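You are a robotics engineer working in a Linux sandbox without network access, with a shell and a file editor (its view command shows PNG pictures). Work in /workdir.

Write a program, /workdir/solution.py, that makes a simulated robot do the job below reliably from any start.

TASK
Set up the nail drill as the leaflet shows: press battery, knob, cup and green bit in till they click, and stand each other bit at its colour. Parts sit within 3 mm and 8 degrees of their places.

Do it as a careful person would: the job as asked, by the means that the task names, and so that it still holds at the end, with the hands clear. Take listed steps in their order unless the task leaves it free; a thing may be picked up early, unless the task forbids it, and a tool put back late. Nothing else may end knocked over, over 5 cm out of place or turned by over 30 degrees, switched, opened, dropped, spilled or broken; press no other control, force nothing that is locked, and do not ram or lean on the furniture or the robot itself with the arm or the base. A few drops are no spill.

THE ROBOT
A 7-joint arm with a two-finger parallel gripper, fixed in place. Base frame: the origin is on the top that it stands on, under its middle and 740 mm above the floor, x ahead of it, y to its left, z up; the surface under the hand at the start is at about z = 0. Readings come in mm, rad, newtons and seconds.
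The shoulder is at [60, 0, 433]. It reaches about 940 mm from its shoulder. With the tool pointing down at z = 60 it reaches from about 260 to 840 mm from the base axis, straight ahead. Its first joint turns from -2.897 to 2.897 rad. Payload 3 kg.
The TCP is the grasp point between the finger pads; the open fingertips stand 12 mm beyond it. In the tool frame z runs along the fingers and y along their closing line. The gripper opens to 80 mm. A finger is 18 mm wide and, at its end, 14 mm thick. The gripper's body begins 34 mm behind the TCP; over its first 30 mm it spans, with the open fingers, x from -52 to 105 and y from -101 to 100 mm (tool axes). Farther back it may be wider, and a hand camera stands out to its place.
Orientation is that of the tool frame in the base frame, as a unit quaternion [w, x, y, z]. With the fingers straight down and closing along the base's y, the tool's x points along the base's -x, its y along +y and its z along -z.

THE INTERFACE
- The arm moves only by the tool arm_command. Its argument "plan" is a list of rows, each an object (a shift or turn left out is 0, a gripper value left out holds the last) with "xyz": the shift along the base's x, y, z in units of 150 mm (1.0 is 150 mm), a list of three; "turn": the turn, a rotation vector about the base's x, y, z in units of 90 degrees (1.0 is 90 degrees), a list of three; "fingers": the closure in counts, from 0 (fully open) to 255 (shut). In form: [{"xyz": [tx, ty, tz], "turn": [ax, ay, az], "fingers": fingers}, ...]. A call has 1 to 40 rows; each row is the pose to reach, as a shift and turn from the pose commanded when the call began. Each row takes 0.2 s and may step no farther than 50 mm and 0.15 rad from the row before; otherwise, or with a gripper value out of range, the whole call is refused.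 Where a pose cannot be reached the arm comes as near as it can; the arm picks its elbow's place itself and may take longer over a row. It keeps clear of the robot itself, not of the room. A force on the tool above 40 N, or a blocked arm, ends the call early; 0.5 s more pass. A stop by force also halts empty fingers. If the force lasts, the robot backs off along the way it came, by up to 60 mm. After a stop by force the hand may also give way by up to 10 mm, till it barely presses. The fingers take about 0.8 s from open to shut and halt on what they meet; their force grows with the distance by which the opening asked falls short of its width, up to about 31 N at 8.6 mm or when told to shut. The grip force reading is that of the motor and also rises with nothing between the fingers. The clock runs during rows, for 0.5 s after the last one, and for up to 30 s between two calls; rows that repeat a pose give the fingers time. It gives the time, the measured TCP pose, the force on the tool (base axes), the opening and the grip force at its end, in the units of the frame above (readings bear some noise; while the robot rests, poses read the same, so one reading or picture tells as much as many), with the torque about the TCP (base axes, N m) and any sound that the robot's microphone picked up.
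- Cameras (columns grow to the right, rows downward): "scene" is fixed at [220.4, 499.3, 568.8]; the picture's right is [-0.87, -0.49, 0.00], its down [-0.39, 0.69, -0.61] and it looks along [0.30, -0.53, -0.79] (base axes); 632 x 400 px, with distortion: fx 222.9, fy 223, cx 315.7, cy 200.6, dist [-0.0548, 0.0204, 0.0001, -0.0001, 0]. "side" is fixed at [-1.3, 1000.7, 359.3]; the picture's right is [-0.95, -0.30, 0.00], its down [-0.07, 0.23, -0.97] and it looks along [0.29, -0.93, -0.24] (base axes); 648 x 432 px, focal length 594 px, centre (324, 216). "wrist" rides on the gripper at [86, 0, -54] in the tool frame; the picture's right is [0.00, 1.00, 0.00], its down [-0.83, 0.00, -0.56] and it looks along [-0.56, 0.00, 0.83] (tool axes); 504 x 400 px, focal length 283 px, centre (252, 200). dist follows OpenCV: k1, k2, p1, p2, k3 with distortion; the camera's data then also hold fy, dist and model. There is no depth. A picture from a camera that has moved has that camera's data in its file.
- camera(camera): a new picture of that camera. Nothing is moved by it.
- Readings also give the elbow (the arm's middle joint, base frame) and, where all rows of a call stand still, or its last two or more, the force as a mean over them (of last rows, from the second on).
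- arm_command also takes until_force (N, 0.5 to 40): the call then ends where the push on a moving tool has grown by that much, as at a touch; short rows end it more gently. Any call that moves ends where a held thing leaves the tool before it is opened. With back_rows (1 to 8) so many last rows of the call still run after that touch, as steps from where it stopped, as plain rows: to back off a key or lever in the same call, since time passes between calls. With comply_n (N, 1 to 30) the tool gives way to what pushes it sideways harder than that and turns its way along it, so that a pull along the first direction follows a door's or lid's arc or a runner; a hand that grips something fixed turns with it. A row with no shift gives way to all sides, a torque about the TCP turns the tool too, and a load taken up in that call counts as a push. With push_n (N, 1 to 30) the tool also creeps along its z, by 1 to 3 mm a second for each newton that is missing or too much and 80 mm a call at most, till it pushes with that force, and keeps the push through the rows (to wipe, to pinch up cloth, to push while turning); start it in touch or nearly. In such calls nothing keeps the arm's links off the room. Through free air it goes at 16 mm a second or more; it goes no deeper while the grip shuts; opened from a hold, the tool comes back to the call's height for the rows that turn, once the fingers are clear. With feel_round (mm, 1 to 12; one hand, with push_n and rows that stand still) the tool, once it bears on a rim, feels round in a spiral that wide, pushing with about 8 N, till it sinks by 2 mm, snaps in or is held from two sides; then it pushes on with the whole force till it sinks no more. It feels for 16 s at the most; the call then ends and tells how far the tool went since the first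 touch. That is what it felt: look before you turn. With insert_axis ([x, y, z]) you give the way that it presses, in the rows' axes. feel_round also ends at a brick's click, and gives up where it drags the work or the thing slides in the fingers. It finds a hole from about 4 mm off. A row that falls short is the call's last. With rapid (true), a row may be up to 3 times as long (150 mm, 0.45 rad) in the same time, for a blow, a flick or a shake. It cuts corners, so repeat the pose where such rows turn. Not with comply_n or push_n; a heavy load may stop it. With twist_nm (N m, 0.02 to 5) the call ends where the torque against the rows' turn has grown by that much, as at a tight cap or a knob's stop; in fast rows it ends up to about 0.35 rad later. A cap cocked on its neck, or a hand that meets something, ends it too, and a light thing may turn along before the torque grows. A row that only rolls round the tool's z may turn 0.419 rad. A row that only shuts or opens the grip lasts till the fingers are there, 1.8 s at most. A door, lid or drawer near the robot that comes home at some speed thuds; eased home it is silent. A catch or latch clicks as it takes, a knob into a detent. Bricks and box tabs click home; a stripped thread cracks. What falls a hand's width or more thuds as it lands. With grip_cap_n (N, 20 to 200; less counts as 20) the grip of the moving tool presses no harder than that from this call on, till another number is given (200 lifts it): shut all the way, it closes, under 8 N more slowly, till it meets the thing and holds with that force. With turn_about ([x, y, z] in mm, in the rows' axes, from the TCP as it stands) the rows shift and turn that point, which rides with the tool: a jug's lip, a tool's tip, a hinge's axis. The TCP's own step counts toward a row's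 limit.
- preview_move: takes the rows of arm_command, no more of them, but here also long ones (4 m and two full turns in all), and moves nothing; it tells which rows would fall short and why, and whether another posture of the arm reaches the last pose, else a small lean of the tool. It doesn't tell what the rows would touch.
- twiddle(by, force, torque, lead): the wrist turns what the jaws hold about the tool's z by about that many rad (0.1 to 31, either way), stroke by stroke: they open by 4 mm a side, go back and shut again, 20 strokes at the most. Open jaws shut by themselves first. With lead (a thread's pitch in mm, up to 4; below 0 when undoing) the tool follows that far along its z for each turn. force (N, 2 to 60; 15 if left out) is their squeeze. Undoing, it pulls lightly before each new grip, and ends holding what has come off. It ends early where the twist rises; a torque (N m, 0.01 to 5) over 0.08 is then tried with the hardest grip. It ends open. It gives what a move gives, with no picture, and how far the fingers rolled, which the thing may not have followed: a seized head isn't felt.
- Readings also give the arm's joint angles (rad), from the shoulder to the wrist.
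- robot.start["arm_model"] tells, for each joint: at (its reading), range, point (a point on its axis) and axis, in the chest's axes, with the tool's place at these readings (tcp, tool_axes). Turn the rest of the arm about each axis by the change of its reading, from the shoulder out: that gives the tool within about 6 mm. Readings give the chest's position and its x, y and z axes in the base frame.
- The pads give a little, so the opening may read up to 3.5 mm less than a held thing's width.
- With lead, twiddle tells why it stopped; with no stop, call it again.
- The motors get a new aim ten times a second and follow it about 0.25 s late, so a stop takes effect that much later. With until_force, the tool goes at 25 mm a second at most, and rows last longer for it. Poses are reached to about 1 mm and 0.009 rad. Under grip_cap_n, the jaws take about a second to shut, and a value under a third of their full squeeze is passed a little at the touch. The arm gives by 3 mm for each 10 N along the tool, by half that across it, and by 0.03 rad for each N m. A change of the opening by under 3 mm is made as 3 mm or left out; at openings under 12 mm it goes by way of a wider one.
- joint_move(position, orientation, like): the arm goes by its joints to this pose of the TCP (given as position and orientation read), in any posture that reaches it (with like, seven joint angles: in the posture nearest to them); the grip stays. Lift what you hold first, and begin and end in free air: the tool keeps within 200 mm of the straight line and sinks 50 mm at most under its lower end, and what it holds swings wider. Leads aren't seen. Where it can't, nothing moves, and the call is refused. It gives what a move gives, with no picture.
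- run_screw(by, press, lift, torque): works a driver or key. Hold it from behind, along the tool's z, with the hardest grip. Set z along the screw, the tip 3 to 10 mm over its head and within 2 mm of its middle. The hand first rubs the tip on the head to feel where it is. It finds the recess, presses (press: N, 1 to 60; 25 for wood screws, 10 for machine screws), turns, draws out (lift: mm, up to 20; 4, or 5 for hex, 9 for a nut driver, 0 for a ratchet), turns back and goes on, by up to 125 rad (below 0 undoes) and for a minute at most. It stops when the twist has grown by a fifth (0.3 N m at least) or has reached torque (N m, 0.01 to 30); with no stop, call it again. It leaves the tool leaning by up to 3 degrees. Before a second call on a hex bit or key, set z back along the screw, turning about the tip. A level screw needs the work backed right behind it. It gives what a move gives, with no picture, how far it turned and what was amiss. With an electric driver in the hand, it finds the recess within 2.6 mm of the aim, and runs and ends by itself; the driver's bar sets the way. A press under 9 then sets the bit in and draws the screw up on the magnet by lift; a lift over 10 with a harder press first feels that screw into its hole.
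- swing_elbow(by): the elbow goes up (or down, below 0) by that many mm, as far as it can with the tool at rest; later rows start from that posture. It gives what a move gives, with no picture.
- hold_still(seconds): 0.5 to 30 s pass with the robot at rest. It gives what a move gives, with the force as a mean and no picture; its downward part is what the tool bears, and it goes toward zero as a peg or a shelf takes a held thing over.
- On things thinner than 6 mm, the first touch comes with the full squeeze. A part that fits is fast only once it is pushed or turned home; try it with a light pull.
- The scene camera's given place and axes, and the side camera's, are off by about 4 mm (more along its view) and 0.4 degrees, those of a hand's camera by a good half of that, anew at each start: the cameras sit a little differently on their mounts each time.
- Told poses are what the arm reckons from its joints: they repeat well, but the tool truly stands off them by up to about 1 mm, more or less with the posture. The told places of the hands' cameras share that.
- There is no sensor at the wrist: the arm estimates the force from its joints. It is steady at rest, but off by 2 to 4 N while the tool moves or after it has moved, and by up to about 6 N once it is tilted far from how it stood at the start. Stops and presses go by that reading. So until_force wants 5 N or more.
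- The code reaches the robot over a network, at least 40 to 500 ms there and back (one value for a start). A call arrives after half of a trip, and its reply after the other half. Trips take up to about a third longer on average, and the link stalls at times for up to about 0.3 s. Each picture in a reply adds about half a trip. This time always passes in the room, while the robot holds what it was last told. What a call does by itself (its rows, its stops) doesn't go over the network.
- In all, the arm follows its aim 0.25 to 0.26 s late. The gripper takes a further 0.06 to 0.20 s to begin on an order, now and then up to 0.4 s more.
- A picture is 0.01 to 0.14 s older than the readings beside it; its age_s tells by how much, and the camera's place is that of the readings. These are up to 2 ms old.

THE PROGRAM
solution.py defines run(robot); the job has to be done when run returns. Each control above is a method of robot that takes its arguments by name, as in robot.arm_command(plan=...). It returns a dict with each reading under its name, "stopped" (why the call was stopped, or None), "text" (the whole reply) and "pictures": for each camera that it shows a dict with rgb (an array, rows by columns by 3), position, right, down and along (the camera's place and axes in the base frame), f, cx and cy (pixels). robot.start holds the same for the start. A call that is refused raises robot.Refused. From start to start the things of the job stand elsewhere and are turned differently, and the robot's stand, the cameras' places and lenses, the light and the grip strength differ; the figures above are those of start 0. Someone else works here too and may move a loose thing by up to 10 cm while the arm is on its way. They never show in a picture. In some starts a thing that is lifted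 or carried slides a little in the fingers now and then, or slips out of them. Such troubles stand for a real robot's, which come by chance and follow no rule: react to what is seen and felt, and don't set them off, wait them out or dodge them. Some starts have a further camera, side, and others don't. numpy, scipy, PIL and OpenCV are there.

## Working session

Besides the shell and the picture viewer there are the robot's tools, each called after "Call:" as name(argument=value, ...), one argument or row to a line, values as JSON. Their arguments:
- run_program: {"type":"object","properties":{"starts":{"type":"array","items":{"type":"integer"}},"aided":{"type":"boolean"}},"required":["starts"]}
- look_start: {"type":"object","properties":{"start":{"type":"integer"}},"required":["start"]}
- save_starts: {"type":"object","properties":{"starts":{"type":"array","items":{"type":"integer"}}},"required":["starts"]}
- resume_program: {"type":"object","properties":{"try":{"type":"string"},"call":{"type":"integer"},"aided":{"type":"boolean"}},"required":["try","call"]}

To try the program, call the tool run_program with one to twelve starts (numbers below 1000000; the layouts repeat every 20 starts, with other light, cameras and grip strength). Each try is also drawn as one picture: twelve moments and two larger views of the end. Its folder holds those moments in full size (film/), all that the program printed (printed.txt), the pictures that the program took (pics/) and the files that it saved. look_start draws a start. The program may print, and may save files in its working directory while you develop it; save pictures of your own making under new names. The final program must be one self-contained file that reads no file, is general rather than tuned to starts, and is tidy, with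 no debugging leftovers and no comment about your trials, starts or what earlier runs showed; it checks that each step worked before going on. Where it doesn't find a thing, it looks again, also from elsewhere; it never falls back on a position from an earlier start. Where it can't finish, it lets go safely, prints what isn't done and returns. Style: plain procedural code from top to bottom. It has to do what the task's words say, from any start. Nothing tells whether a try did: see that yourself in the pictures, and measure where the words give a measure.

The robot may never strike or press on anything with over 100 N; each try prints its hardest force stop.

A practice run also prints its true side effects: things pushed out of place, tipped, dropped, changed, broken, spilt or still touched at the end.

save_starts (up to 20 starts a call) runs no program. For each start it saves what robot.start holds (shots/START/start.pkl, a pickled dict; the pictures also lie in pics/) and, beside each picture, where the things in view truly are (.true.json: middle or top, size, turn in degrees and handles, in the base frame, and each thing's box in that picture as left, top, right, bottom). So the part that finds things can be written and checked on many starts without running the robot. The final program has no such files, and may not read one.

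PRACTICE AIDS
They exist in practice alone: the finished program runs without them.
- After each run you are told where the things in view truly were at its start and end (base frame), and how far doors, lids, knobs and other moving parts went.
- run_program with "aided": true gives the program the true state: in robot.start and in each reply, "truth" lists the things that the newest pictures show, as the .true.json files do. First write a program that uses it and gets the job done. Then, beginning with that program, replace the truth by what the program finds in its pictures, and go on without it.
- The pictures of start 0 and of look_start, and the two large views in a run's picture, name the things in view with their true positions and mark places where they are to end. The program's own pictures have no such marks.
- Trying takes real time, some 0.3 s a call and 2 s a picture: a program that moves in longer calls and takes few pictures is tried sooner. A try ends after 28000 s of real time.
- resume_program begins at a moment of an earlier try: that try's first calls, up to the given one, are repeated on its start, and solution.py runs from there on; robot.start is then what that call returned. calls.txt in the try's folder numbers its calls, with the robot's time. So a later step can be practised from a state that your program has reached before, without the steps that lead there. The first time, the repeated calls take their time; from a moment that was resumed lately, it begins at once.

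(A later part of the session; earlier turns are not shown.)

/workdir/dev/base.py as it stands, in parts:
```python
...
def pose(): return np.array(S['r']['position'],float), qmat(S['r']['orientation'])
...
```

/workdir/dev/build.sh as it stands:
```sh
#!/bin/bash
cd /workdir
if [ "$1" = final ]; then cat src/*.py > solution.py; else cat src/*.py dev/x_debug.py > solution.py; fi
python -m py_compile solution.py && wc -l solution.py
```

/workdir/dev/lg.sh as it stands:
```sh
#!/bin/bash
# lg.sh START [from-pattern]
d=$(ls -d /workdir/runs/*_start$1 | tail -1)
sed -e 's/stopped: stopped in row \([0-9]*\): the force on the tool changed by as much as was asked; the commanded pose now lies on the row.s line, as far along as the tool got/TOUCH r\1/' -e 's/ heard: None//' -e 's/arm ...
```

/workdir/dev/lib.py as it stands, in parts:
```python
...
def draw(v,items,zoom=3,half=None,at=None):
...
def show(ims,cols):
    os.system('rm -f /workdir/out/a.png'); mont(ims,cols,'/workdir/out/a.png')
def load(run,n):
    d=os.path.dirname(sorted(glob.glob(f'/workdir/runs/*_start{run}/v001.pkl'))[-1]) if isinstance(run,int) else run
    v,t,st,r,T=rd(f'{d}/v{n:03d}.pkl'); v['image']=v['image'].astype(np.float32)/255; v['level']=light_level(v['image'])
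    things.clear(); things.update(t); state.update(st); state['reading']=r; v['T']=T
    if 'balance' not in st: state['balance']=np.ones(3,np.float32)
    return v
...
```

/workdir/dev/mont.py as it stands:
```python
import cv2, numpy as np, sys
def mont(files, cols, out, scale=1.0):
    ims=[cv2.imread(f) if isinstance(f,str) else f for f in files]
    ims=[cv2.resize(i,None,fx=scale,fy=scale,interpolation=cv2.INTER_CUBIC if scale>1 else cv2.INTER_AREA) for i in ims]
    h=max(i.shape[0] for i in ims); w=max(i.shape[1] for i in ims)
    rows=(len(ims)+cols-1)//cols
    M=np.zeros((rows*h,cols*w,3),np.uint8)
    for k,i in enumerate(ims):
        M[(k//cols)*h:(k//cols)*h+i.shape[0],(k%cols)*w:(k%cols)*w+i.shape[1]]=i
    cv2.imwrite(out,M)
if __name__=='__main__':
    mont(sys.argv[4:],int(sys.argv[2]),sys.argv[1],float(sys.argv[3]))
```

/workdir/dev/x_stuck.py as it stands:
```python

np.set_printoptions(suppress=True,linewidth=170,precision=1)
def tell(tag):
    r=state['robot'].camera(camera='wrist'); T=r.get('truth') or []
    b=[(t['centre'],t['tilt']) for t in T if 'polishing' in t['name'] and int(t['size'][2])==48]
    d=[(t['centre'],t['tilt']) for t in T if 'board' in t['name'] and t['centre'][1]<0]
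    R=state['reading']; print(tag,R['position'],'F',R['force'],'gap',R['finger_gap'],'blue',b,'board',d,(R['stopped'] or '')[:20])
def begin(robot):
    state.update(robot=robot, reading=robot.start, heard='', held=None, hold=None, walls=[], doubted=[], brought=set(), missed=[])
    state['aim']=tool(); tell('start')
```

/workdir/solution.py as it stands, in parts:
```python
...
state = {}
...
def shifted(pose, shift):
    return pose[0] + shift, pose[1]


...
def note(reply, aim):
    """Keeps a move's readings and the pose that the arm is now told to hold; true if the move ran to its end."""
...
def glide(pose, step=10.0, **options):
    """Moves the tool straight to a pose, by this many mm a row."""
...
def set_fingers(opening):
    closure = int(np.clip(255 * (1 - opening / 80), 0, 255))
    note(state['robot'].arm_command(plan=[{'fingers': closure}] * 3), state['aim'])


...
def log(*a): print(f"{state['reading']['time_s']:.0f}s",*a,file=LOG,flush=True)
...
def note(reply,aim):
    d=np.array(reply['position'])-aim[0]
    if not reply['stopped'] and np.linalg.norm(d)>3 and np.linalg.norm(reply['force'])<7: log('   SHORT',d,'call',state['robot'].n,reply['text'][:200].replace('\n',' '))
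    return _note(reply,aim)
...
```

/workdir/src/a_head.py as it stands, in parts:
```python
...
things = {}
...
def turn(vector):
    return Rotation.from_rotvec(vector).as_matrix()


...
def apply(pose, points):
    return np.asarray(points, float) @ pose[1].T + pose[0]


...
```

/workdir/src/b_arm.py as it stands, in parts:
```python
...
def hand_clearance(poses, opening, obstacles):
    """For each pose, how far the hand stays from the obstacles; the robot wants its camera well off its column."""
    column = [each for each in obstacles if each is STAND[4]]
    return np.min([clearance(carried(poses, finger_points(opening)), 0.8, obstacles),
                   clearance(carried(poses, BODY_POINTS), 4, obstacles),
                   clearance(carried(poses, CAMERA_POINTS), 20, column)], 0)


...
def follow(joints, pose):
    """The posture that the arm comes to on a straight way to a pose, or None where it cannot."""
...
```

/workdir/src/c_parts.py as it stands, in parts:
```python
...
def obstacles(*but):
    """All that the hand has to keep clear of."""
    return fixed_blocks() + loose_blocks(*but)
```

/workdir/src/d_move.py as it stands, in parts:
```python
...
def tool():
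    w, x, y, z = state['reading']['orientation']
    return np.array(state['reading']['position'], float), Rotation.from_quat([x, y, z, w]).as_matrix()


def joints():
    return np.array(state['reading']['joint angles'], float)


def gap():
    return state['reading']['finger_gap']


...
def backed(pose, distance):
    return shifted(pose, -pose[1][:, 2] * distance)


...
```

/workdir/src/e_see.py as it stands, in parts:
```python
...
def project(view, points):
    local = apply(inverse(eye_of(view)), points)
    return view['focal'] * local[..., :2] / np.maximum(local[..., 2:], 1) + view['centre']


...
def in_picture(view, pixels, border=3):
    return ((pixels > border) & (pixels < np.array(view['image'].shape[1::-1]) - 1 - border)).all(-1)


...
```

View /workdir/out/a.png

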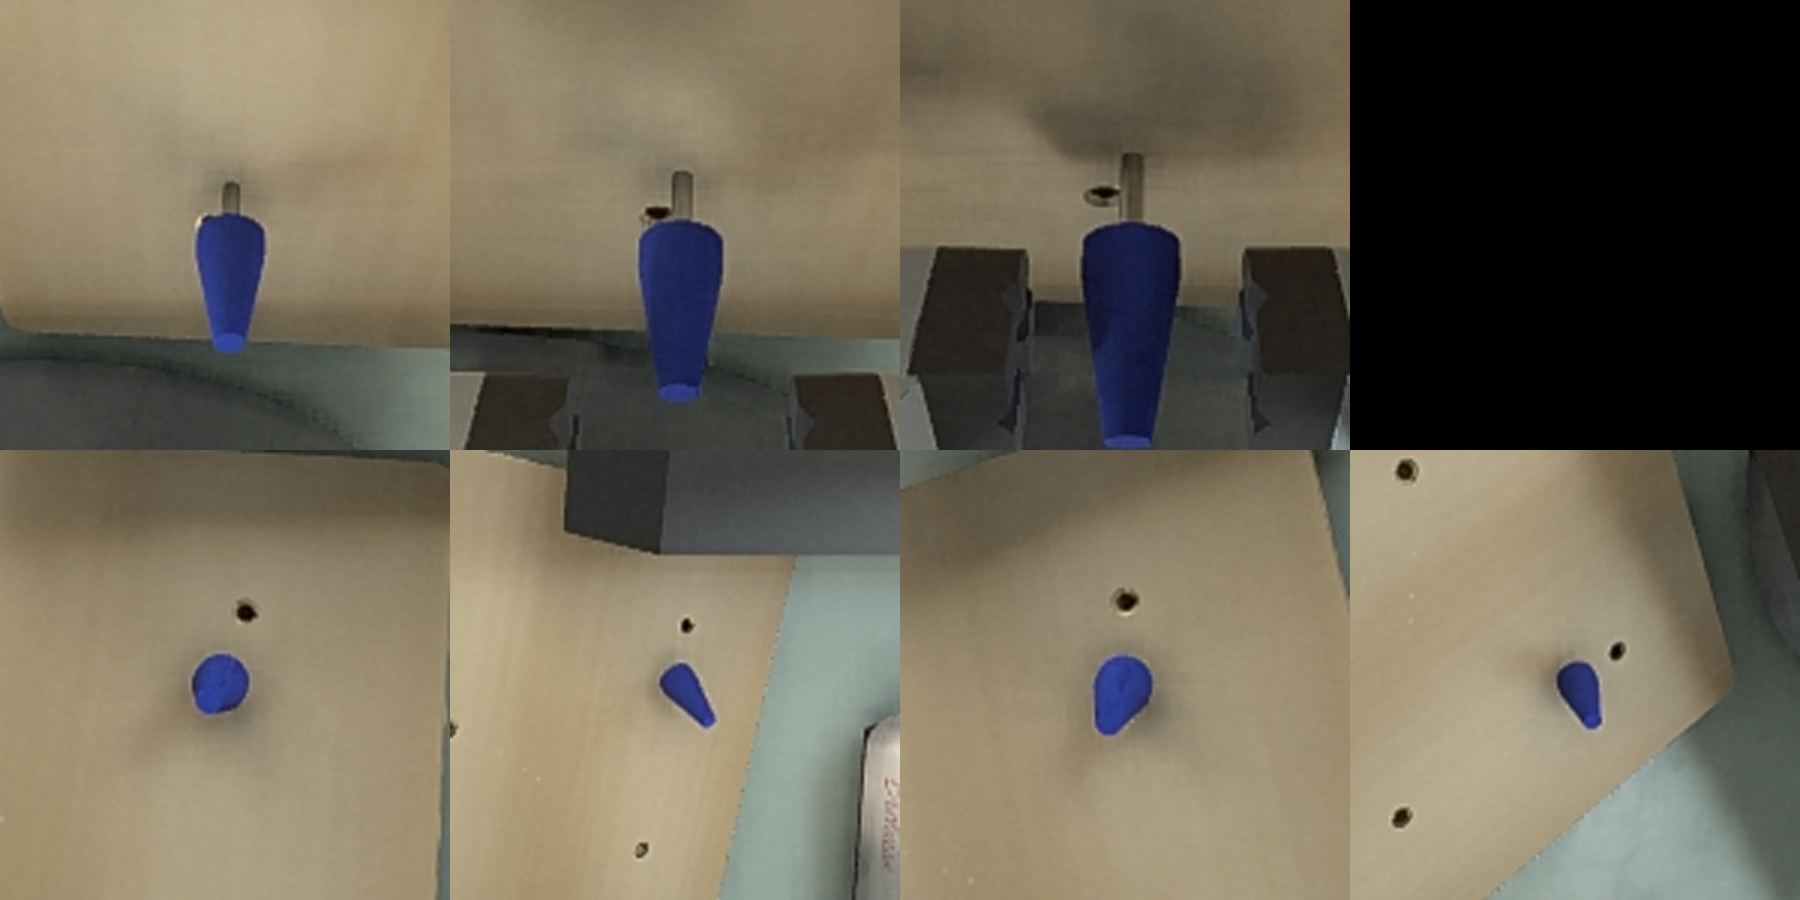

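```bash
cd /workdir; awk '$2>915 && $2<940' runs/029_start315/calls.txt; head -5 runs/029_start315/calls.txt; python - <<'E'
import sys; sys.path.insert(0,'dev')
from lib import *
v=load(315,112); print(tool(), joints(), things['blue'], things['second board'], gap())
for a in (-0.5,-0.4,-0.3,-0.2,-0.1,0,0.1,0.2,0.3,0.4,0.5):
    p=backed(tool(),-6); c=things['blue'][0]; R=turn(Z*a); q=(c+R@(p[0]-c),R@p[1])
    print(a,hand_clearance((q[0][None],q[1][None]),11,obstacles('blue')),follow(joints(),q))
E
```

```text
501 915.6 s joint_move
502 917.1 s joint_move
503 919.2 s joint_move
504 920.2 s joint_move
505 920.4 s camera
506 922.7 s arm_command
507 922.9 s camera
508 924.7 s arm_command
509 924.9 s camera
510 926.1 s arm_command
511 927.8 s arm_command
512 929.9 s arm_command
513 932.8 s arm_command
514 935.3 s arm_command
1 1.2 s arm_command
2 3.6 s joint_move
3 3.8 s camera
4 5.7 s joint_move
5 5.9 s camera
(array([201.3, -56.1,  48.2]), array([[ 0.97, -0.  , -0.26],
       [-0.  , -1.  ,  0.  ],
       [-0.26, -0.  , -0.97]])) [-0.01  0.68  0.04  2.71  2.27 -0.02  0.91] (array([198.76, -55.83,   5.26]), array([[ 1.  , -0.08,  0.  ],
       [ 0.08,  1.  , -0.  ],
       [-0.  ,  0.  ,  1.  ]])) (array([249.81, 346.75,  19.97]), array([[ 0.17,  0.99, -0.  ],
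       [-0.99,  0.17,  0.  ],
       [ 0.  ,  0.  ,  1.  ]])) 25.0
-0.5 [-3.22] [-0.33  0.7   0.16  2.68  2.36 -0.03  1.09]
-0.4 [4.09] [-0.27  0.7   0.14  2.68  2.34 -0.03  1.06]
-0.3 [5.87] [-0.2   0.7   0.11  2.68  2.32 -0.03  1.02]
-0.2 [6.62] [-0.13  0.7   0.08  2.69  2.31 -0.02  0.98]
-0.1 [7.33] [-0.06  0.7   0.05  2.7   2.29 -0.01  0.94]
0 [7.33] [0.03 0.7  0.02 2.7  2.29 0.01 0.9 ]
0.1 [7.33] [ 0.11  0.71 -0.02  2.71  2.28  0.02  0.86]
0.2 [6.88] [ 0.2   0.71 -0.06  2.72  2.28  0.04  0.81]
0.3 [6.18] [ 0.29  0.72 -0.1   2.72  2.28  0.06  0.76]
0.4 [-0.45] [ 0.38  0.73 -0.14  2.73  2.29  0.08  0.7 ]
0.5 [-9.02] [ 0.46  0.74 -0.19  2.74  2.31  0.11  0.64]
```

```bash
cd /workdir; cat src/*.py dev/x_stuck.py > solution.py; cat >> solution.py <<'E'
def run(robot):
    begin(robot)
    set_fingers(0); tell('shut')
    glide(shifted(state['aim'],Z*3),1); tell('up3')
    for k in range(8):
        angles=[0.14,0.28,0.14,0,-0.14,-0.28,-0.14,0]*5
        rows=[{'xyz':[0,0,1.5*(i+1)/40/150],'turn':[0,0,a/(np.pi/2)]} for i,a in enumerate(angles)]
        r=robot.arm_command(plan=rows); note(r,shifted(state['aim'],Z*1.5)); tell(f'twist{k}')
        print('   torque',r['torque'])
        if r['stopped'] or gap()<3: break
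    glide(shifted(state['aim'],Z*8),1); tell('up8')
E
python -m py_compile solution.py
```

```text
(no output)
```

Call:
resume_program(
  try="029_start315",
  call=510,
  aided=true,
)

```text
start 315: the program ran to its end; ended at 934 s after 9 calls; force stops 2, the hardest at 40 N; side effects: drill bit blue is still touched; picture: runs/030_start315/film.png
truly, at the start (base frame, mm): nail drill dock middle [316.0, 149.0, 26.0], turned 9.0 degrees; drill handpiece middle [315.0, 324.0, 59.0], turned 100.0 degrees; polishing bit middle [302.0, -140.0, 28.0], turned 86.0 degrees; polishing bit middle [199.0, -55.0, 30.0], turned -9.0 degrees; polishing bit middle [347.0, -62.0, 29.0], turned 86.0 degrees; polishing bit middle [268.0, -57.0, 27.0], turned 86.0 degrees; drill battery pack middle [184.0, 372.0, 49.0], turned -60.0 degrees; speed knob middle [222.0, 302.0, 29.0], turned 100.0 degrees; handpiece cup middle [423.0, 388.0, 15.0], turned -114.0 degrees; polishing bit middle [217.0, -133.0, 30.0], turned 86.0 degrees; nail drill leaflet middle [562.0, 51.0, 133.0], turned -91.0 degrees; nail drill parts board middle [265.0, -97.0, 10.0], turned -94.0 degrees
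truly, at the end (base frame, mm): nail drill dock middle [316.0, 149.0, 26.0], turned 9.0 degrees; drill handpiece middle [368.0, 179.0, 99.0], turned 83.0 degrees; polishing bit middle [295.0, -144.0, 30.0], turned 38.0 degrees; polishing bit middle [187.0, -62.0, 24.0], turned -4.0 degrees; polishing bit middle [337.0, 116.0, 46.0], turned 33.0 degrees; polishing bit middle [375.0, 122.0, 57.0], turned 47.0 degrees; drill battery pack middle [258.0, 163.0, 44.0], turned -172.0 degrees; speed knob middle [313.0, 169.0, 49.0], turned -162.0 degrees; handpiece cup middle [368.0, 179.0, 50.0], turned 56.0 degrees; polishing bit middle [368.0, 179.0, 163.0], turned 137.0 degrees; nail drill parts board middle [256.0, -101.0, 13.0], turned -92.0 degrees; nail drill leaflet middle [562.0, 51.0, 133.0], turned -91.0 degrees; nail drill parts board middle [249.0, 348.0, 10.0], turned -80.0 degrees
start [199.9, -55.8, 42.3] F [0.4, 0.3, -1.6] gap 25.0 blue [([199.0, -55.0, 30.0], 0)] board [([265.0, -97.0, 10.0], 0)] 
shut [199.8, -55.7, 41.8] F [0.8, -0.6, -0.9] gap 11.5 blue [([199.0, -55.0, 27.0], 3)] board [([263.0, -99.0, 10.0], 0)] 
up3 [199.0, -56.2, 46.4] F [0.2, 6.2, 11.1] gap 9.3 blue [([198.0, -56.0, 24.0], 5)] board [([262.0, -101.0, 10.0], 0)] 
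twist0 [198.8, -56.3, 50.8] F [2.6, -19.2, -17.0] gap 7.7 blue [([191.0, -58.0, 24.0], 1)] board [([259.0, -99.0, 14.0], 2)] stopped in row 5: th
   torque [-2.73, 0.12, 0.68]
up8 [198.8, -59.7, 58.8] F [2.2, -1.2, 1.5] gap 0.0 blue [([189.0, -59.0, 24.0], 2)] board [([257.0, -99.0, 13.0], 1)] stopped in row 3: th
```

```bash
cd /workdir; cat src/*.py dev/x_stuck.py > solution.py; cat >> solution.py <<'E'
def run(robot):
    begin(robot)
    glide(shifted(state['aim'],-Z*5.5),1,until_force=6); tell('deep')
    set_fingers(14); tell('14')
    note(robot.arm_command(plan=[{'fingers':int(255*(1-10.5/80))}]*3),state['aim']); tell('10.5')
    note(robot.hold_still(seconds=3),state['aim']); tell('wait')
    for k in range(6):
        glide(shifted(state['aim'],Z*2),0.5,until_force=15); tell('up2')
        note(robot.hold_still(seconds=5),state['aim']); tell('wait')
        if gap()<3: break
E
python -m py_compile solution.py
```

```text
(no output)
```

Call:
resume_program(
  try="029_start315",
  call=510,
  aided=true,
)

```text
start 315: the program ran to its end; ended at 980 s after 33 calls; force stops 2, the hardest at 40 N; side effects: none; picture: runs/031_start315/film.png
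truly, at the start (base frame, mm): nail drill dock middle [316.0, 149.0, 26.0], turned 9.0 degrees; drill handpiece middle [315.0, 324.0, 59.0], turned 100.0 degrees; polishing bit middle [302.0, -140.0, 28.0], turned 86.0 degrees; polishing bit middle [199.0, -55.0, 30.0], turned -9.0 degrees; polishing bit middle [347.0, -62.0, 29.0], turned 86.0 degrees; polishing bit middle [268.0, -57.0, 27.0], turned 86.0 degrees; drill battery pack middle [184.0, 372.0, 49.0], turned -60.0 degrees; speed knob middle [222.0, 302.0, 29.0], turned 100.0 degrees; handpiece cup middle [423.0, 388.0, 15.0], turned -114.0 degrees; polishing bit middle [217.0, -133.0, 30.0], turned 86.0 degrees; nail drill leaflet middle [562.0, 51.0, 133.0], turned -91.0 degrees; nail drill parts board middle [265.0, -97.0, 10.0], turned -94.0 degrees
truly, at the end (base frame, mm): nail drill dock middle [316.0, 149.0, 26.0], turned 9.0 degrees; drill handpiece middle [368.0, 179.0, 99.0], turned 83.0 degrees; polishing bit middle [282.0, -144.0, 31.0], turned 52.0 degrees; polishing bit middle [179.0, -57.0, 24.0], turned 31.0 degrees; polishing bit middle [337.0, 116.0, 46.0], turned 33.0 degrees; polishing bit middle [375.0, 122.0, 57.0], turned 47.0 degrees; drill battery pack middle [258.0, 163.0, 44.0], turned -172.0 degrees; speed knob middle [313.0, 169.0, 49.0], turned -162.0 degrees; handpiece cup middle [368.0, 179.0, 50.0], turned 56.0 degrees; polishing bit middle [368.0, 179.0, 163.0], turned 137.0 degrees; nail drill parts board middle [246.0, -101.0, 14.0], turned -96.0 degrees; nail drill leaflet middle [562.0, 51.0, 133.0], turned -91.0 degrees; nail drill parts board middle [249.0, 348.0, 10.0], turned -80.0 degrees
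start [199.9, -55.8, 42.3] F [0.4, 0.3, -1.6] gap 25.0 blue [([199.0, -55.0, 30.0], 0)] board [([265.0, -97.0, 10.0], 0)] 
deep [199.0, -55.9, 36.9] F [0.4, -0.2, 0.0] gap 25.0 blue [([199.0, -55.0, 30.0], 0)] board [([265.0, -97.0, 10.0], 0)] 
14 [199.0, -55.9, 36.9] F [0.5, -0.1, 0.0] gap 13.8 blue [([199.0, -55.0, 30.0], 0)] board [([265.0, -97.0, 10.0], 0)] 
10.5 [199.9, -55.9, 36.0] F [-0.8, 4.2, -0.3] gap 11.8 blue [([198.0, -55.0, 26.0], 1)] board [([263.0, -98.0, 10.0], 0)] 
wait [200.2, -56.2, 38.9] F [-0.6, -2.0, 5.7] gap 11.5 blue [([193.0, -55.0, 24.0], 6)] board [([258.0, -100.0, 13.0], 1)] the force on the too
up2 [200.0, -55.2, 41.3] F [0.7, 1.6, 6.5] gap 10.2 blue [([191.0, -54.0, 24.0], 2)] board [([256.0, -99.0, 14.0], 2)] stopped in row 1: th
wait [199.6, -55.4, 39.9] F [0.8, 0.4, 1.0] gap 10.9 blue [([179.0, -57.0, 24.0], 3)] board [([246.0, -101.0, 14.0], 2)] 
up2 [199.8, -55.5, 41.9] F [0.9, 0.7, -0.3] gap 10.9 blue [([179.0, -57.0, 24.0], 3)] board [([246.0, -101.0, 14.0], 2)] 
wait [199.8, -55.5, 41.9] F [0.7, 0.8, -0.3] gap 10.9 blue [([179.0, -57.0, 24.0], 3)] board [([246.0, -101.0, 14.0], 2)] 
up2 [199.8, -55.3, 43.8] F [0.5, -0.1, -0.4] gap 10.9 blue [([179.0, -57.0, 24.0], 3)] board [([246.0, -101.0, 14.0], 2)] 
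wait [199.9, -55.3, 43.8] F [0.5, 0.0, -0.3] gap 10.9 blue [([179.0, -57.0, 24.0], 3)] board [([246.0, -101.0, 14.0], 2)] 
up2 [199.9, -55.2, 45.7] F [-0.1, -0.3, 0.1] gap 10.9 blue [([179.0, -57.0, 24.0], 3)] board [([246.0, -101.0, 14.0], 2)] 
wait [199.9, -55.2, 45.7] F [0.0, -0.4, 0.0] gap 10.9 blue [([179.0, -57.0, 24.0], 3)] board [([246.0, -101.0, 14.0], 2)] 
up2 [199.9, -55.4, 47.9] F [0.2, -0.2, 0.0] gap 10.9 blue [([179.0, -57.0, 24.0], 3)] board [([246.0, -101.0, 14.0], 2)] 
wait [199.9, -55.4, 47.8] F [0.2, -0.2, -0.2] gap 10.9 blue [([179.0, -57.0, 24.0], 3)] board [([246.0, -101.0, 14.0], 2)] 
up2 [199.8, -55.5, 50.0] F [0.5, 0.3, -0.7] gap 10.9 blue [([179.0, -57.0, 24.0], 3)] board [([246.0, -101.0, 14.0], 2)] 
wait [199.8, -55.5, 49.9] F [0.5, 0.3, -0.6] gap 10.9 blue [([179.0, -57.0, 24.0], 3)] board [([246.0, -101.0, 14.0], 2)]
```

```bash
cd /workdir; grep -H "left the tool\|slipped" runs/0*/log.txt | cut -c1-230; ls -d runs/01[0-9]* runs/02[0-9]* | tr '\n' ' '
```

```text
runs/013_start225/log.txt:458s    arm_command call 241 stopped: stopped in row 6: the held thing left the tool; the commanded pose is now the measured one heard: None F [1.2, -0.9, -1.4] at [340.1, 382.4, 141.6] gap 0.0
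runs/013_start225/log.txt:460s pick handpiece RAISED Failed('the handpiece slipped out of the fingers') v 57 call 241
runs/017_start228/log.txt:599s    arm_command call 291 stopped: stopped in row 6: the held thing left the tool; the commanded pose is now the measured one heard: thud F [-1.5, 1.4, -0.1] at [233.3, -136.5, 98.8] gap 0.0
runs/017_start228/log.txt:601s pick green RAISED Failed('the green slipped out of the fingers') v 71 call 291
runs/022_start264/log.txt:201s    arm_command call 97 stopped: stopped in row 7: the held thing left the tool; the commanded pose is now the measured one heard: None F [-0.8, -0.2, -2.0] at [190.2, 453.4, 119.4] gap 0.0
runs/022_start264/log.txt:203s pick battery RAISED Failed('the battery slipped out of the fingers') v 32 call 97
runs/022_start275/log.txt:685s place blue RAISED Failed('the blue slipped out of the fingers') v 101 call 395
runs/022_start275/log.txt:836s    arm_command call 483 stopped: stopped in row 7: the held thing left the tool; the commanded pose is now the measured one heard: None F [-1.1, 0.8, -0.3] at [291.6, -153.7, 108.7] gap 0.0
runs/022_start275/log.txt:839s pick yellow RAISED Failed('the yellow slipped out of the fingers') v 130 call 483
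runs/022_start275/log.txt:1120s    joint_move call 647 stopped: the held thing left the tool; the commanded pose is now the measured one heard: None F [-1.2, -0.8, 1.5] at [266.3, -68.3, 113.6] gap 0.0
runs/022_start275/log.txt:1121s place blue RAISED Failed('the blue slipped out of the fingers') v 175 call 647
runs/029_start315/log.txt:517s    arm_command call 260 stopped: stopped in row 7: the held thing left the tool; the commanded pose is now the measured one heard: None F [1.7, -0.5, -0.1] at [175.4, 556.1, 53.5] gap 0.0
runs/029_start315/log.txt:519s pick cup RAISED Failed('the cup slipped out of the fingers') v 57 call 260
runs/010_start103 runs/010_start107 runs/010_start109 runs/010_start112 runs/010_start115 runs/010_start116 runs/010_start117 runs/010_start119 runs/011_start202 runs/011_start205 runs/012_start205 runs/013_start208 runs/013_start225 runs/014_start225 runs/015_start225 runs/016_start225 runs/017_start221 runs/017_start228 runs/017_start234 runs/017_start245 runs/018_start217 runs/018_start219 runs/018_start230 runs/018_start246 runs/019_start217 runs/020_start217 runs/021_start237 runs/021_start250 runs/022_start260 runs/022_start262 runs/022_start263 runs/022_start264 runs/022_start267 runs/022_start269 runs/022_start271 runs/022_start272 runs/022_start273 runs/022_start275 runs/022_start276 runs/022_start278 runs/023_start260 runs/024_start295 runs/025_start295 runs/026_start295 runs/027_start295 runs/028_start295 runs/029_start280 runs/029_start281 runs/029_start284 runs/029_start285 runs/029_start288 runs/029_start294 runs/029_start296 runs/029_start315 
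```

```bash
cd /workdir; cat > dev/x_drop.py <<'E'

# ---- development only: let each part fall once during its lift
DROPPED=set()
_feel_to=feel_to
def feel_to(pose,step=5.0,force=8):
    name=state['held']
    if name and step==6 and force==12 and name not in DROPPED and name in DROPS:
        DROPPED.add(name); log('FORCED DROP',name)
        glide((0.25*state['aim'][0]+0.75*pose[0],pose[1]),6)
        note(state['robot'].arm_command(plan=[{'fingers':int(255*(1-(gap()+4)/80))}]*4),state['aim'])
        glide(pose,6)
        set_fingers(0)
    _feel_to(pose,step,force)
E
dev/build.sh; cat dev/x_drop.py >> solution.py; echo "DROPS=set(PARTS)" >> solution.py; python -m py_compile solution.py
```

```text
1765 solution.py
```

Call:
run_program(
  starts=[302,304,306,310],
  aided=true,
)

```text
start 302: the program ran to its end; ended at 1699 s after 917 calls; force stops 1, the hardest at 40 N; side effects: none; picture: runs/032_start302/film.png
truly, at the start (base frame, mm): nail drill dock middle [312.0, 194.0, 26.0], turned 147.0 degrees; drill handpiece middle [321.0, 390.0, 59.0], turned 87.0 degrees; polishing bit middle [314.0, -135.0, 28.0], turned 91.0 degrees; polishing bit middle [192.0, -57.0, 29.0], turned 91.0 degrees; polishing bit middle [351.0, -53.0, 29.0], turned 91.0 degrees; polishing bit middle [285.0, 23.0, 5.0], turned -87.0 degrees; drill battery pack middle [206.0, 467.0, 49.0], turned -73.0 degrees; speed knob middle [226.0, 390.0, 29.0], turned 87.0 degrees; handpiece cup middle [321.0, 465.0, 30.0], turned 87.0 degrees; polishing bit middle [229.0, -136.0, 30.0], turned 91.0 degrees; nail drill leaflet middle [576.0, 178.0, 133.0], turned -90.0 degrees
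truly, at the end (base frame, mm): nail drill dock middle [312.0, 194.0, 26.0], turned 147.0 degrees; drill handpiece middle [253.0, 206.0, 99.0], turned -66.0 degrees; polishing bit middle [372.0, 198.0, 45.0], turned -47.0 degrees; polishing bit middle [345.0, 216.0, 46.0], turned -30.0 degrees; polishing bit middle [318.0, 232.0, 46.0], turned 12.0 degrees; polishing bit middle [291.0, 250.0, 44.0], turned -60.0 degrees; drill battery pack middle [347.0, 145.0, 44.0], turned 148.0 degrees; speed knob middle [301.0, 177.0, 49.0], turned -68.0 degrees; handpiece cup middle [253.0, 205.0, 50.0], turned -152.0 degrees; polishing bit middle [253.0, 206.0, 163.0], turned -150.0 degrees; nail drill leaflet middle [576.0, 178.0, 133.0], turned -90.0 degrees; nail drill parts board middle [274.0, -95.0, 10.0], turned -89.0 degrees
Trouble: the black slipped out of the fingers.
Trouble: the battery slipped out of the fingers.
Trouble: the knob slipped out of the fingers.
Trouble: the cup slipped out of the fingers.
Trouble: the handpiece slipped out of the fingers.
Trouble: the green slipped out of the fingers.
Trouble: the red slipped out of the fingers.
Trouble: the blue slipped out of the fingers.
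Trouble: the yellow slipped out of the fingers.
The nail drill is set up.
cpu 500 pictures 221

start 304: the program ran to its end; ended at 1658 s after 984 calls; force stops 0; side effects: none; picture: runs/032_start304/film.png
truly, at the start (base frame, mm): nail drill dock middle [336.0, 193.0, 26.0], turned -15.0 degrees; drill handpiece middle [310.0, 383.0, 59.0], turned 90.0 degrees; polishing bit middle [294.0, -126.0, 28.0], turned 90.0 degrees; polishing bit middle [173.0, -46.0, 29.0], turned 91.0 degrees; polishing bit middle [331.0, -45.0, 29.0], turned 91.0 degrees; polishing bit middle [253.0, -45.0, 27.0], turned 91.0 degrees; drill battery pack middle [190.0, 453.0, 49.0], turned -70.0 degrees; speed knob middle [215.0, 378.0, 29.0], turned 90.0 degrees; handpiece cup middle [430.0, 431.0, 15.0], turned 83.0 degrees; polishing bit middle [208.0, -126.0, 30.0], turned 91.0 degrees; nail drill leaflet middle [560.0, 172.0, 133.0], turned -90.0 degrees; nail drill parts board middle [253.0, -85.0, 10.0], turned -89.0 degrees
truly, at the end (base frame, mm): nail drill dock middle [336.0, 193.0, 26.0], turned -15.0 degrees; drill handpiece middle [395.0, 200.0, 99.0], turned -120.0 degrees; polishing bit middle [281.0, 171.0, 45.0], turned -44.0 degrees; polishing bit middle [311.0, 162.0, 46.0], turned 150.0 degrees; polishing bit middle [342.0, 154.0, 46.0], turned -42.0 degrees; polishing bit middle [373.0, 146.0, 44.0], turned -105.0 degrees; drill battery pack middle [288.0, 229.0, 43.0], turned -15.0 degrees; speed knob middle [341.0, 212.0, 49.0], turned -136.0 degrees; handpiece cup middle [396.0, 200.0, 50.0], turned 130.0 degrees; polishing bit middle [395.0, 200.0, 163.0], turned 45.0 degrees; nail drill leaflet middle [560.0, 172.0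, 133.0], turned -90.0 degrees; nail drill parts board middle [253.0, -85.0, 10.0], turned -90.0 degrees
Trouble: the battery slipped out of the fingers.
Trouble: the knob slipped out of the fingers.
Trouble: the cup slipped out of the fingers.
Trouble: the handpiece slipped out of the fingers.
Trouble: the green slipped out of the fingers.
Trouble: the black slipped out of the fingers.
Trouble: the red slipped out of the fingers.
Trouble: the blue slipped out of the fingers.
Trouble: the yellow slipped out of the fingers.
The nail drill is set up.
cpu 502 pictures 222

start 306: the program ran to its end; ended at 1098 s after 648 calls; force stops 0; side effects: none; picture: runs/032_start306/film.png
truly, at the start (base frame, mm): nail drill dock middle [312.0, 123.0, 26.0], turned 156.0 degrees; drill handpiece middle [312.0, 319.0, 59.0], turned 92.0 degrees; polishing bit middle [312.0, -173.0, 28.0], turned 100.0 degrees; polishing bit middle [179.0, -114.0, 29.0], turned 100.0 degrees; polishing bit middle [336.0, -87.0, 29.0], turned 100.0 degrees; polishing bit middle [258.0, -100.0, 27.0], turned 100.0 degrees; drill battery pack middle [189.0, 384.0, 49.0], turned -68.0 degrees; speed knob middle [217.0, 310.0, 29.0], turned 92.0 degrees; handpiece cup middle [411.0, 422.0, 15.0], turned -75.0 degrees; polishing bit middle [228.0, -187.0, 30.0], turned 100.0 degrees; nail drill parts board middle [251.0, 352.0, 10.0], turned -88.0 degrees
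truly, at the end (base frame, mm): nail drill dock middle [312.0, 123.0, 26.0], turned 156.0 degrees; drill handpiece middle [292.0, 208.0, 10.0], turned -103.0 degrees; polishing bit middle [312.0, -173.0, 28.0], turned 100.0 degrees; polishing bit middle [179.0, -114.0, 29.0], turned 100.0 degrees; polishing bit middle [336.0, -87.0, 29.0], turned 100.0 degrees; polishing bit middle [258.0, -100.0, 27.0], turned 100.0 degrees; drill battery pack middle [354.0, 81.0, 44.0], turned -25.0 degrees; speed knob middle [304.0, 105.0, 49.0], turned -150.0 degrees; handpiece cup middle [252.0, 126.0, 51.0], turned 110.0 degrees; polishing bit middle [228.0, -187.0, 30.0], turned 100.0 degrees; nail drill leaflet middle [545.0, 114.0, 133.0], turned -84.0 degrees
Trouble: the battery slipped out of the fingers.
Trouble: the knob slipped out of the fingers.
Trouble: the cup slipped out of the fingers.
Trouble: the dock is not where it was.
Trouble: the handpiece slipped out of the fingers.
Trouble: the handpiece slipped out of the fingers.
Trouble: the handpiece or its place was not found.
Trouble: the handpiece or its place was not found.
Trouble: the handpiece or its place was not found.
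Trouble: the handpiece or its place was not found.
Trouble: the handpiece or its place was not found.
Not done: handpiece, green, black, red, blue, yellow
cpu 338 pictures 176

start 310: the program ran to its end; ended at 2104 s after 1169 calls; force stops 4, the hardest at 40 N; side effects: none; picture: runs/032_start310/film.png
truly, at the start (base frame, mm): nail drill dock middle [367.0, -91.0, 26.0], turned 177.0 degrees; drill handpiece middle [520.0, 26.0, 59.0], turned 39.0 degrees; polishing bit middle [115.0, -292.0, 28.0], turned 41.0 degrees; polishing bit middle [141.0, -129.0, 21.0], turned 89.0 degrees; polishing bit middle [201.0, -268.0, 29.0], turned 41.0 degrees; polishing bit middle [149.0, -209.0, 27.0], turned 41.0 degrees; drill battery pack middle [500.0, 163.0, 49.0], turned -121.0 degrees; speed knob middle [457.0, 96.0, 29.0], turned 39.0 degrees; handpiece cup middle [575.0, 76.0, 30.0], turned 39.0 degrees; nail drill leaflet middle [573.0, -211.0, 133.0], turned -133.0 degrees; nail drill parts board middle [119.0, -235.0, 10.0], turned -139.0 degrees
truly, at the end (base frame, mm): nail drill dock middle [368.0, -91.0, 26.0], turned 176.0 degrees; drill handpiece middle [311.0, -110.0, 99.0], turned -103.0 degrees; polishing bit middle [418.0, -58.0, 45.0], turned 165.0 degrees; polishing bit middle [386.0, -56.0, 46.0], turned 75.0 degrees; polishing bit middle [354.0, -54.0, 46.0], turned -119.0 degrees; polishing bit middle [323.0, -52.0, 44.0], turned -62.0 degrees; drill battery pack middle [423.0, -117.0, 43.0], turned 176.0 degrees; speed knob middle [367.0, -111.0, 49.0], turned 112.0 degrees; handpiece cup middle [311.0, -110.0, 50.0], turned 111.0 degrees; polishing bit middle [311.0, -110.0, 163.0], turned -151.0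 degrees; nail drill parts board middle [513.0, 97.0, 10.0], turned -141.0 degrees
Trouble: the battery slipped out of the fingers.
Trouble: the knob slipped out of the fingers.
Trouble: the cup slipped out of the fingers.
Trouble: the handpiece slipped out of the fingers.
Trouble: the green slipped out of the fingers.
Trouble: the black slipped out of the fingers.
Trouble: the red slipped out of the fingers.
Trouble: the yellow slipped out of the fingers.
Trouble: the hand cannot get at the blue.
Trouble: the yellow slipped out of the fingers.
Trouble: the yellow slipped out of the fingers.
Trouble: the hand cannot get at the blue.
Trouble: the blue is not where it was.
Trouble: the blue slipped out of the fingers.
The nail drill is set up.
cpu 823 pictures 268
```

```bash
cd /workdir; dev/lg.sh 306 "FORCED DROP cup" | grep -v "plan_pick.*False\|REFUSED" | awk '/place cup/{f=1} f' | head -60; for s in 302 310; do echo == $s; grep -B7 -A4 "above 40\|the force on the tool [^c]\|blocked" runs/032_start$s/log.txt | grep -v "plan_pick.*False\|plan_pick.*True\|REFUSED" | cut -c1-220; done
```

```text
586s place cup RAISED Failed('the dock is not where it was') v 86 call 359
607s survey v92 c376 [50, 15, -20, -55, -90, 85]
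620s refine dock v94 c382 [311.6 122.6 37.1] err [-0.4 -0.4 -2.9] tilt 0:0
620s measure_dock v94 c382 [-0.8 -0.9 0.2] err [-0.4 -0.4 -2.9] tilt 0:0
620s take_stock v94 c382 cpu8 
632s call 389 TOUCH r10 F [2.0, 1.3, 2.3] at [465.9, -318.2, 29.1] gap 27.5
654s inspect cup v96 c401 cpu6 (True, 'err [-0.2 -0.1 -4.4] tilt 89:91')
654s put_down v96 c401 cpu8 
654s plan_pick cup v96 c401 cost 10.0 slant 45 skew -0 at [466.3 -318.3 16.1] open 44 q [0.6 1.2 -0.9 2.4 -0.1 -0.1 -1.3] goal [251.5 125. 25.1]
654s prepare cup v96 c401 
667s refine cup v97 c407 [465. -355.2 12. ] err [-0.2 -1.3 -3.2] tilt 91:91
670s refine cup v98 c409 [464.9 -355.2 11.9] err [-0.3 -1.3 -3.2] tilt 90:91
671s refine cup v99 c411 [464.7 -355.2 11.5] err [-0.4 -1.3 -3.4] tilt 90:91
678s grasped grip@[-0.9 0. 5.2] tip@[22.7 -0. 28.2]
678s measure_hold v100 c416 grip@[-0.6 -0.1 5.5] tip@[23.8 0.1 27.6] slant 47.8 side -0.3 gap 28.3 err [-0.6 -1.8 -2.8] tilt 92:91
678s pick cup v100 c416 
691s refine dock v101 c423 [311.3 122. 37.4] err [-0.7 -1. -2.6] tilt 0:0
691s measure_hold v101 c423 grip@[-0.4 0.3 5.7] tip@[23.7 0.4 28.2] slant 46.9 side -0.0 gap 28.3 err [-0.2 -1.9 -2.7] tilt 1:2
694s refine dock v102 c425 [311.4 122.2 37.4] err [-0.6 -0.8 -2.6] tilt 0:0
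694s measure_hold v102 c425 grip@[-0.6 0.5 5.2] tip@[23.5 0.6 27.7] slant 46.9 side -0.1 gap 28.3 err [-0.7 -2.2 -2.9] tilt 0:1
696s refine dock v103 c427 [311.3 122.1 37.4] err [-0.7 -0.9 -2.6] tilt 0:0
696s measure_hold v103 c427 grip@[-0.3 0.7 5.6] tip@[23.8 0.7 28.2] slant 46.9 side -0.1 gap 28.3 err [-0.6 -2.1 -2.6] tilt 0:1
699s call 430 TOUCH r8 F [3.3, 2.2, 2.4] at [252.5, 128.3, 70.2] gap 28.3
707s call 439 stopped: None heard: snap F [3.5, 2.4, 7.6] at [252.3, 128.4, 62.9] gap 28.3
708s push_in cup v103 c439 True left [-0.1 -0.3 0.9] F [3.5, 2.4, 7.6] snap
713s offset_from_seat cup v104 c443 0.8519320378511317 err [-0.8 -1.5 -3.7] tilt 0:1
713s place cup v104 c443 cpu6 
713s plan_pick handpiece v104 c443 cost 1.6 slant 7 skew 0 at [312.4 318.2 86.3] open 34 q [0.8 0.3 -0. 2.7 -0.5 -0. 0.5] goal [251.2 124.5 41.4]
713s prepare handpiece v104 c443 
729s refine handpiece v105 c451 [312.6 320.6 2. ] err [0.4 1.2 -2.2] tilt 1:0
731s refine handpiece v106 c453 [312.6 320.6 0.9] err [0.8 1.6 -3.3] tilt 0:0
733s refine handpiece v107 c455 [312.4 320.2 1.3] err [0.6 1.2 -2.8] tilt 0:0
738s FORCED DROP handpiece
744s pick handpiece RAISED Failed('the handpiece slipped out of the fingers') v 107 call 462
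762s survey v113 c477 [50, 15, -20, -55, -90, 85]
790s inspect handpiece v115 c484 cpu6 (False, array([306.7, 316.9, 26.9]))
801s inspect handpiece v117 c489 cpu6 (False, array([295.7, 294.8, 126.5]))
801s take_stock v117 c489 cpu30 
828s survey v123 c504 cpu4 [50, 15, -20, -55, -90, 85]
851s inspect handpiece v125 c510 cpu5 (False, array([310.5, 316. , 21.9]))
873s inspect handpiece v129 c521 cpu9 (True, 'err [0.1 -0.3 0.1] tilt 94:90')
873s take_stock v129 c521 cpu33 
873s plan_pick handpiece v129 c521 cost 9.6 slant 75 skew 0 at [372.1 366.7 35.2] open 34 q [0.8 0.6 0. 2.1 0.1 0.7 0.1] goal [251.2 124.5 41.4]
873s prepare handpiece v129 c521 
884s refine handpiece v130 c526 [307.8 317. 32.5] err [0.2 -0.7 -0.5] tilt 93:90
887s refine handpiece v131 c528 [308.1 316.9 30.6] err [0.5 -0.8 -1.6] tilt 92:90
889s refine handpiece v132 c530 [307.9 316.8 30. ] err [0.4 -0.8 -1.8] tilt 92:90
895s grasped grip@[-1.7 0. 7.5] tip@[74.6 -0. 31.6]
895s measure_hold v133 c535 grip@[-1.8 -0.5 7.9] tip@[74.2 -1.3 32.7] slant 71.9 side 0.5 gap 17.3 err [0.3 -0.9 -2.5] tilt 91:90
895s pick handpiece v133 c535 
902s joint_move call 538 stopped: the held thing left the tool; the commanded pose is now the measured one heard: thud F [2.3, 2.3, 1.1] at [253.3, 352.5, 297.4] gap 0.0
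904s place handpiece RAISED Failed('the handpiece slipped out of the fingers') v 133 call 538
923s survey v139 c553 [50, 15, -20, -55, -90, 85]
923s take_stock v139 c553 cpu9 
953s survey v145 c568 cpu6 [50, 15, -20, -55, -90, 85]
953s take_stock v145 c568 cpu14 
977s survey v151 c582 [50, 15, -20, -55, -90, 85]
977s take_stock v151 c582 cpu5 
998s survey v157 c596 [50, 15, -20, -55, -90, 85]
998s take_stock v157 c596 cpu6 
== 302
210s plan_pick black v29 c97 cpu17 cost 8.4 slant -97 skew -0 at [273.5  20.9  15.1] open 27 q [-0.7  0.5  0.4  2.8 -1.3  0.3  0.9] goal [ 539.8 -247.8    2. ]
257s refine black v30 c104 cpu0 [307.5  25.2   1.5] err [ 0.9 -0.7 -0.5] tilt 82:82
259s refine black v31 c106 cpu0 [307.9  23.9   1. ] err [ 1.1 -1.1 -1.1] tilt 83:82
261s refine black v32 c108 cpu0 [307.7  24.    1.3] err [ 1.  -1.  -0.9] tilt 83:82
263s    arm_command call 110 stopped: stopped in row 6: the force on the tool passed its limit at 40 N (the readings are from after the stop); the commanded pose is now the measured one heard: None F [0.5, -2.2, 2.3] at 
269s FORCED DROP black
274s pick black RAISED Failed('the black slipped out of the fingers') v 32 call 117
274s prepare black RAISED Failed('the black slipped out of the fingers') v 32 call 117
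290s survey  v37 c129 cpu2 [50, 15, -20, -55, 85]
== 310
976s    arm_command call 585 stopped: stopped in row 5: the force on the tool changed by as much as was asked; the commanded pose now lies on the row's line, as far along as the tool got heard: None F [4.6, 0.4, 0.1] at 
981s push_in black v145 c588 cpu0 False left [ 0.3  0.5 17.4] F [4.2, 0.7, 11.6] 
982s measure_hold  v146 c590 cpu1 grip@[-3.5  0.1  9. ] tip@[27.6  2.6 25.9] slant 61.5 side -4.1 gap 11.1 err [ 1.7  0.3 -0.5] tilt 0:4
984s    arm_command call 592 stopped: stopped in row 4: the force on the tool changed by as much as was asked; the commanded pose now lies on the row's line, as far along as the tool got heard: None F [5.2, -0.7, -0.6] a
988s push_in black v146 c594 cpu0 False left [ 0.2 -0.6 17.6] F [4.5, -0.7, 7.7] 
989s measure_hold  v147 c596 cpu0 grip@[-3.4  0.1  9.2] tip@[27.8  2.6 25.9] slant 61.8 side -4.0 gap 11.1 err [ 1.9  0.2 -1.7] tilt 0:4
991s    arm_command call 598 stopped: stopped in row 5: the force on the tool changed by as much as was asked; the commanded pose now lies on the row's line, as far along as the tool got heard: None F [5.9, -2.6, -1.0] a
1005s    arm_command call 611 stopped: stopped in row 2: the force on the tool passed its limit at 40 N (the readings are from after the stop); the commanded pose is now the measured one heard: None F [5.5, 0.0, -1.2] at
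1007s    arm_command call 613 stopped: stopped in row 2: the force on the tool passed its limit at 40 N (the readings are from after the stop); the commanded pose is now the measured one heard: None F [5.4, -1.5, -3.4] a
1010s    arm_command call 616 stopped: stopped in row 1: the force on the tool passed its limit at 40 N (the readings are from after the stop); the commanded pose is now the measured one heard: None F [3.2, -0.2, 1.5] at
1012s    arm_command call 618 stopped: stopped in row 2: the force on the tool passed its limit at 40 N (the readings are from after the stop); the commanded pose is now the measured one heard: None F [4.2, -4.1, -4.8] a
1016s push_in black v147 c620 cpu0 True left [ 0.9 -0.5  1.9] F [2.4, -6.5, 16.1] 
1016s offset_from_seat black v148 c621 cpu0 1.8939626708422495 err [-1.4 -0.9 -1.6] tilt 0:1
1022s offset_from_seat black v149 c625 cpu0 0.2016785146766793 err [-1.4 -0.9 -0.6] tilt 0:0
1022s place black v149 c625 cpu6 
```

```bash
cd /workdir; grep "call 59[0-9]\|call 6[012][0-9]" runs/032_start310/log.txt | sed 's/stopped in row.*heard//' | cut -c1-200; grep "call 110" runs/032_start302/log.txt | sed 's/stopped in row.*heard//'; grep measure_dock runs/032*/log.txt runs/029*/log.txt| cut -c1-150 | awk -F: '!s[$1]++'; cat > dev/t37.py <<'E'
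from lib import *
ims=[]
for n in (147,148):
    v=load(310,n); p=v['held']['black']
    ims.append(draw(v,[('black',p)],zoom=2,half=150,at=apply(p,Z*24)))
v=load(302,32); ims.append(draw(v,[('black',things['black'])],zoom=2,half=150))
for n in range(134,140):
    v=load(306,n); c=np.array([292,208,10.])
    if in_picture(v,project(v,c)): ims.append(draw(v,[],zoom=3,half=100,at=c))
show(ims,3)
E
python dev/t37.py
```

```text
984s    arm_command call 592 stopped: : None F [5.2, -0.7, -0.6] at [327.1, -48.4, 75.8] gap 11.1
991s    arm_command call 598 stopped: : None F [5.9, -2.6, -1.0] at [329.8, -44.8, 74.7] gap 11.1
1005s    arm_command call 611 stopped: : None F [5.5, 0.0, -1.2] at [330.1, -44.8, 63.8] gap 11.1
1007s    arm_command call 613 stopped: : None F [5.4, -1.5, -3.4] at [330.4, -45.0, 62.1] gap 11.1
1010s    arm_command call 616 stopped: : None F [3.2, -0.2, 1.5] at [330.7, -45.4, 61.9] gap 11.1
1012s    arm_command call 618 stopped: : None F [4.2, -4.1, -4.8] at [330.9, -45.3, 60.5] gap 11.1
263s    arm_command call 110 stopped: : None F [0.5, -2.2, 2.3] at [273.8, 21.1, 14.1] gap 27.5
runs/032_start302/log.txt:77s measure_dock  v11 c31 cpu5 [-0.2  0.3  3.6] err [ 0.4 -1.3 -0. ] tilt 0:0
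runs/032_start304/log.txt:87s measure_dock  v11 c38 cpu9 [-1.1  0.3 -3.6] err [-0.  -0.6 -0.9] tilt 0:0
runs/032_start306/log.txt:83s measure_dock  v12 c39 cpu4 [-0.8 -0.9  0.2] err [-0.6 -0.1 -3.1] tilt 0:0
runs/032_start310/log.txt:76s measure_dock  v12 c35 cpu5 [ 1.2 -1.5 -4.7] err [ 0.3 -0.3 -0.3] tilt 0:0
runs/029_start280/log.txt:78s measure_dock  v11 c33 cpu7 [-1. -0. -3.] err [ 0.2  0.2 -0.2] tilt 0:0
runs/029_start281/log.txt:69s measure_dock  v11 c30 cpu7 [-1.2  1.3 -6.1] err [-0.7 -0.5 -0.6] tilt 0:0
runs/029_start284/log.txt:87s measure_dock  v11 c34 cpu7 [ 2.6 -0.1 -4. ] err [ 0.4 -0.3 -1.5] tilt 0:0
runs/029_start285/log.txt:81s measure_dock  v11 c34 cpu10 [ 2.1 -1.7 -4.6] err [-0.2  0.3 -0.1] tilt 0:0
runs/029_start288/log.txt:73s measure_dock  v11 c32 cpu5 [ 3.4 -0.1  2.8] err [ 0.3  0.1 -0.5] tilt 0:0
runs/029_start294/log.txt:87s measure_dock  v11 c37 cpu10 [ 0.7  1.  -1.1] err [-0.   0.1 -0.5] tilt 0:0
runs/029_start296/log.txt:98s measure_dock  v12 c43 cpu12 [0.2 2.6 1. ] err [-0.4  0.9  0.8] tilt 0:0
runs/029_start315/log.txt:89s measure_dock  v12 c38 cpu9 [0.5 0.5 1.9] err [ 1.1 -0.6 -0.8] tilt 0:0
```

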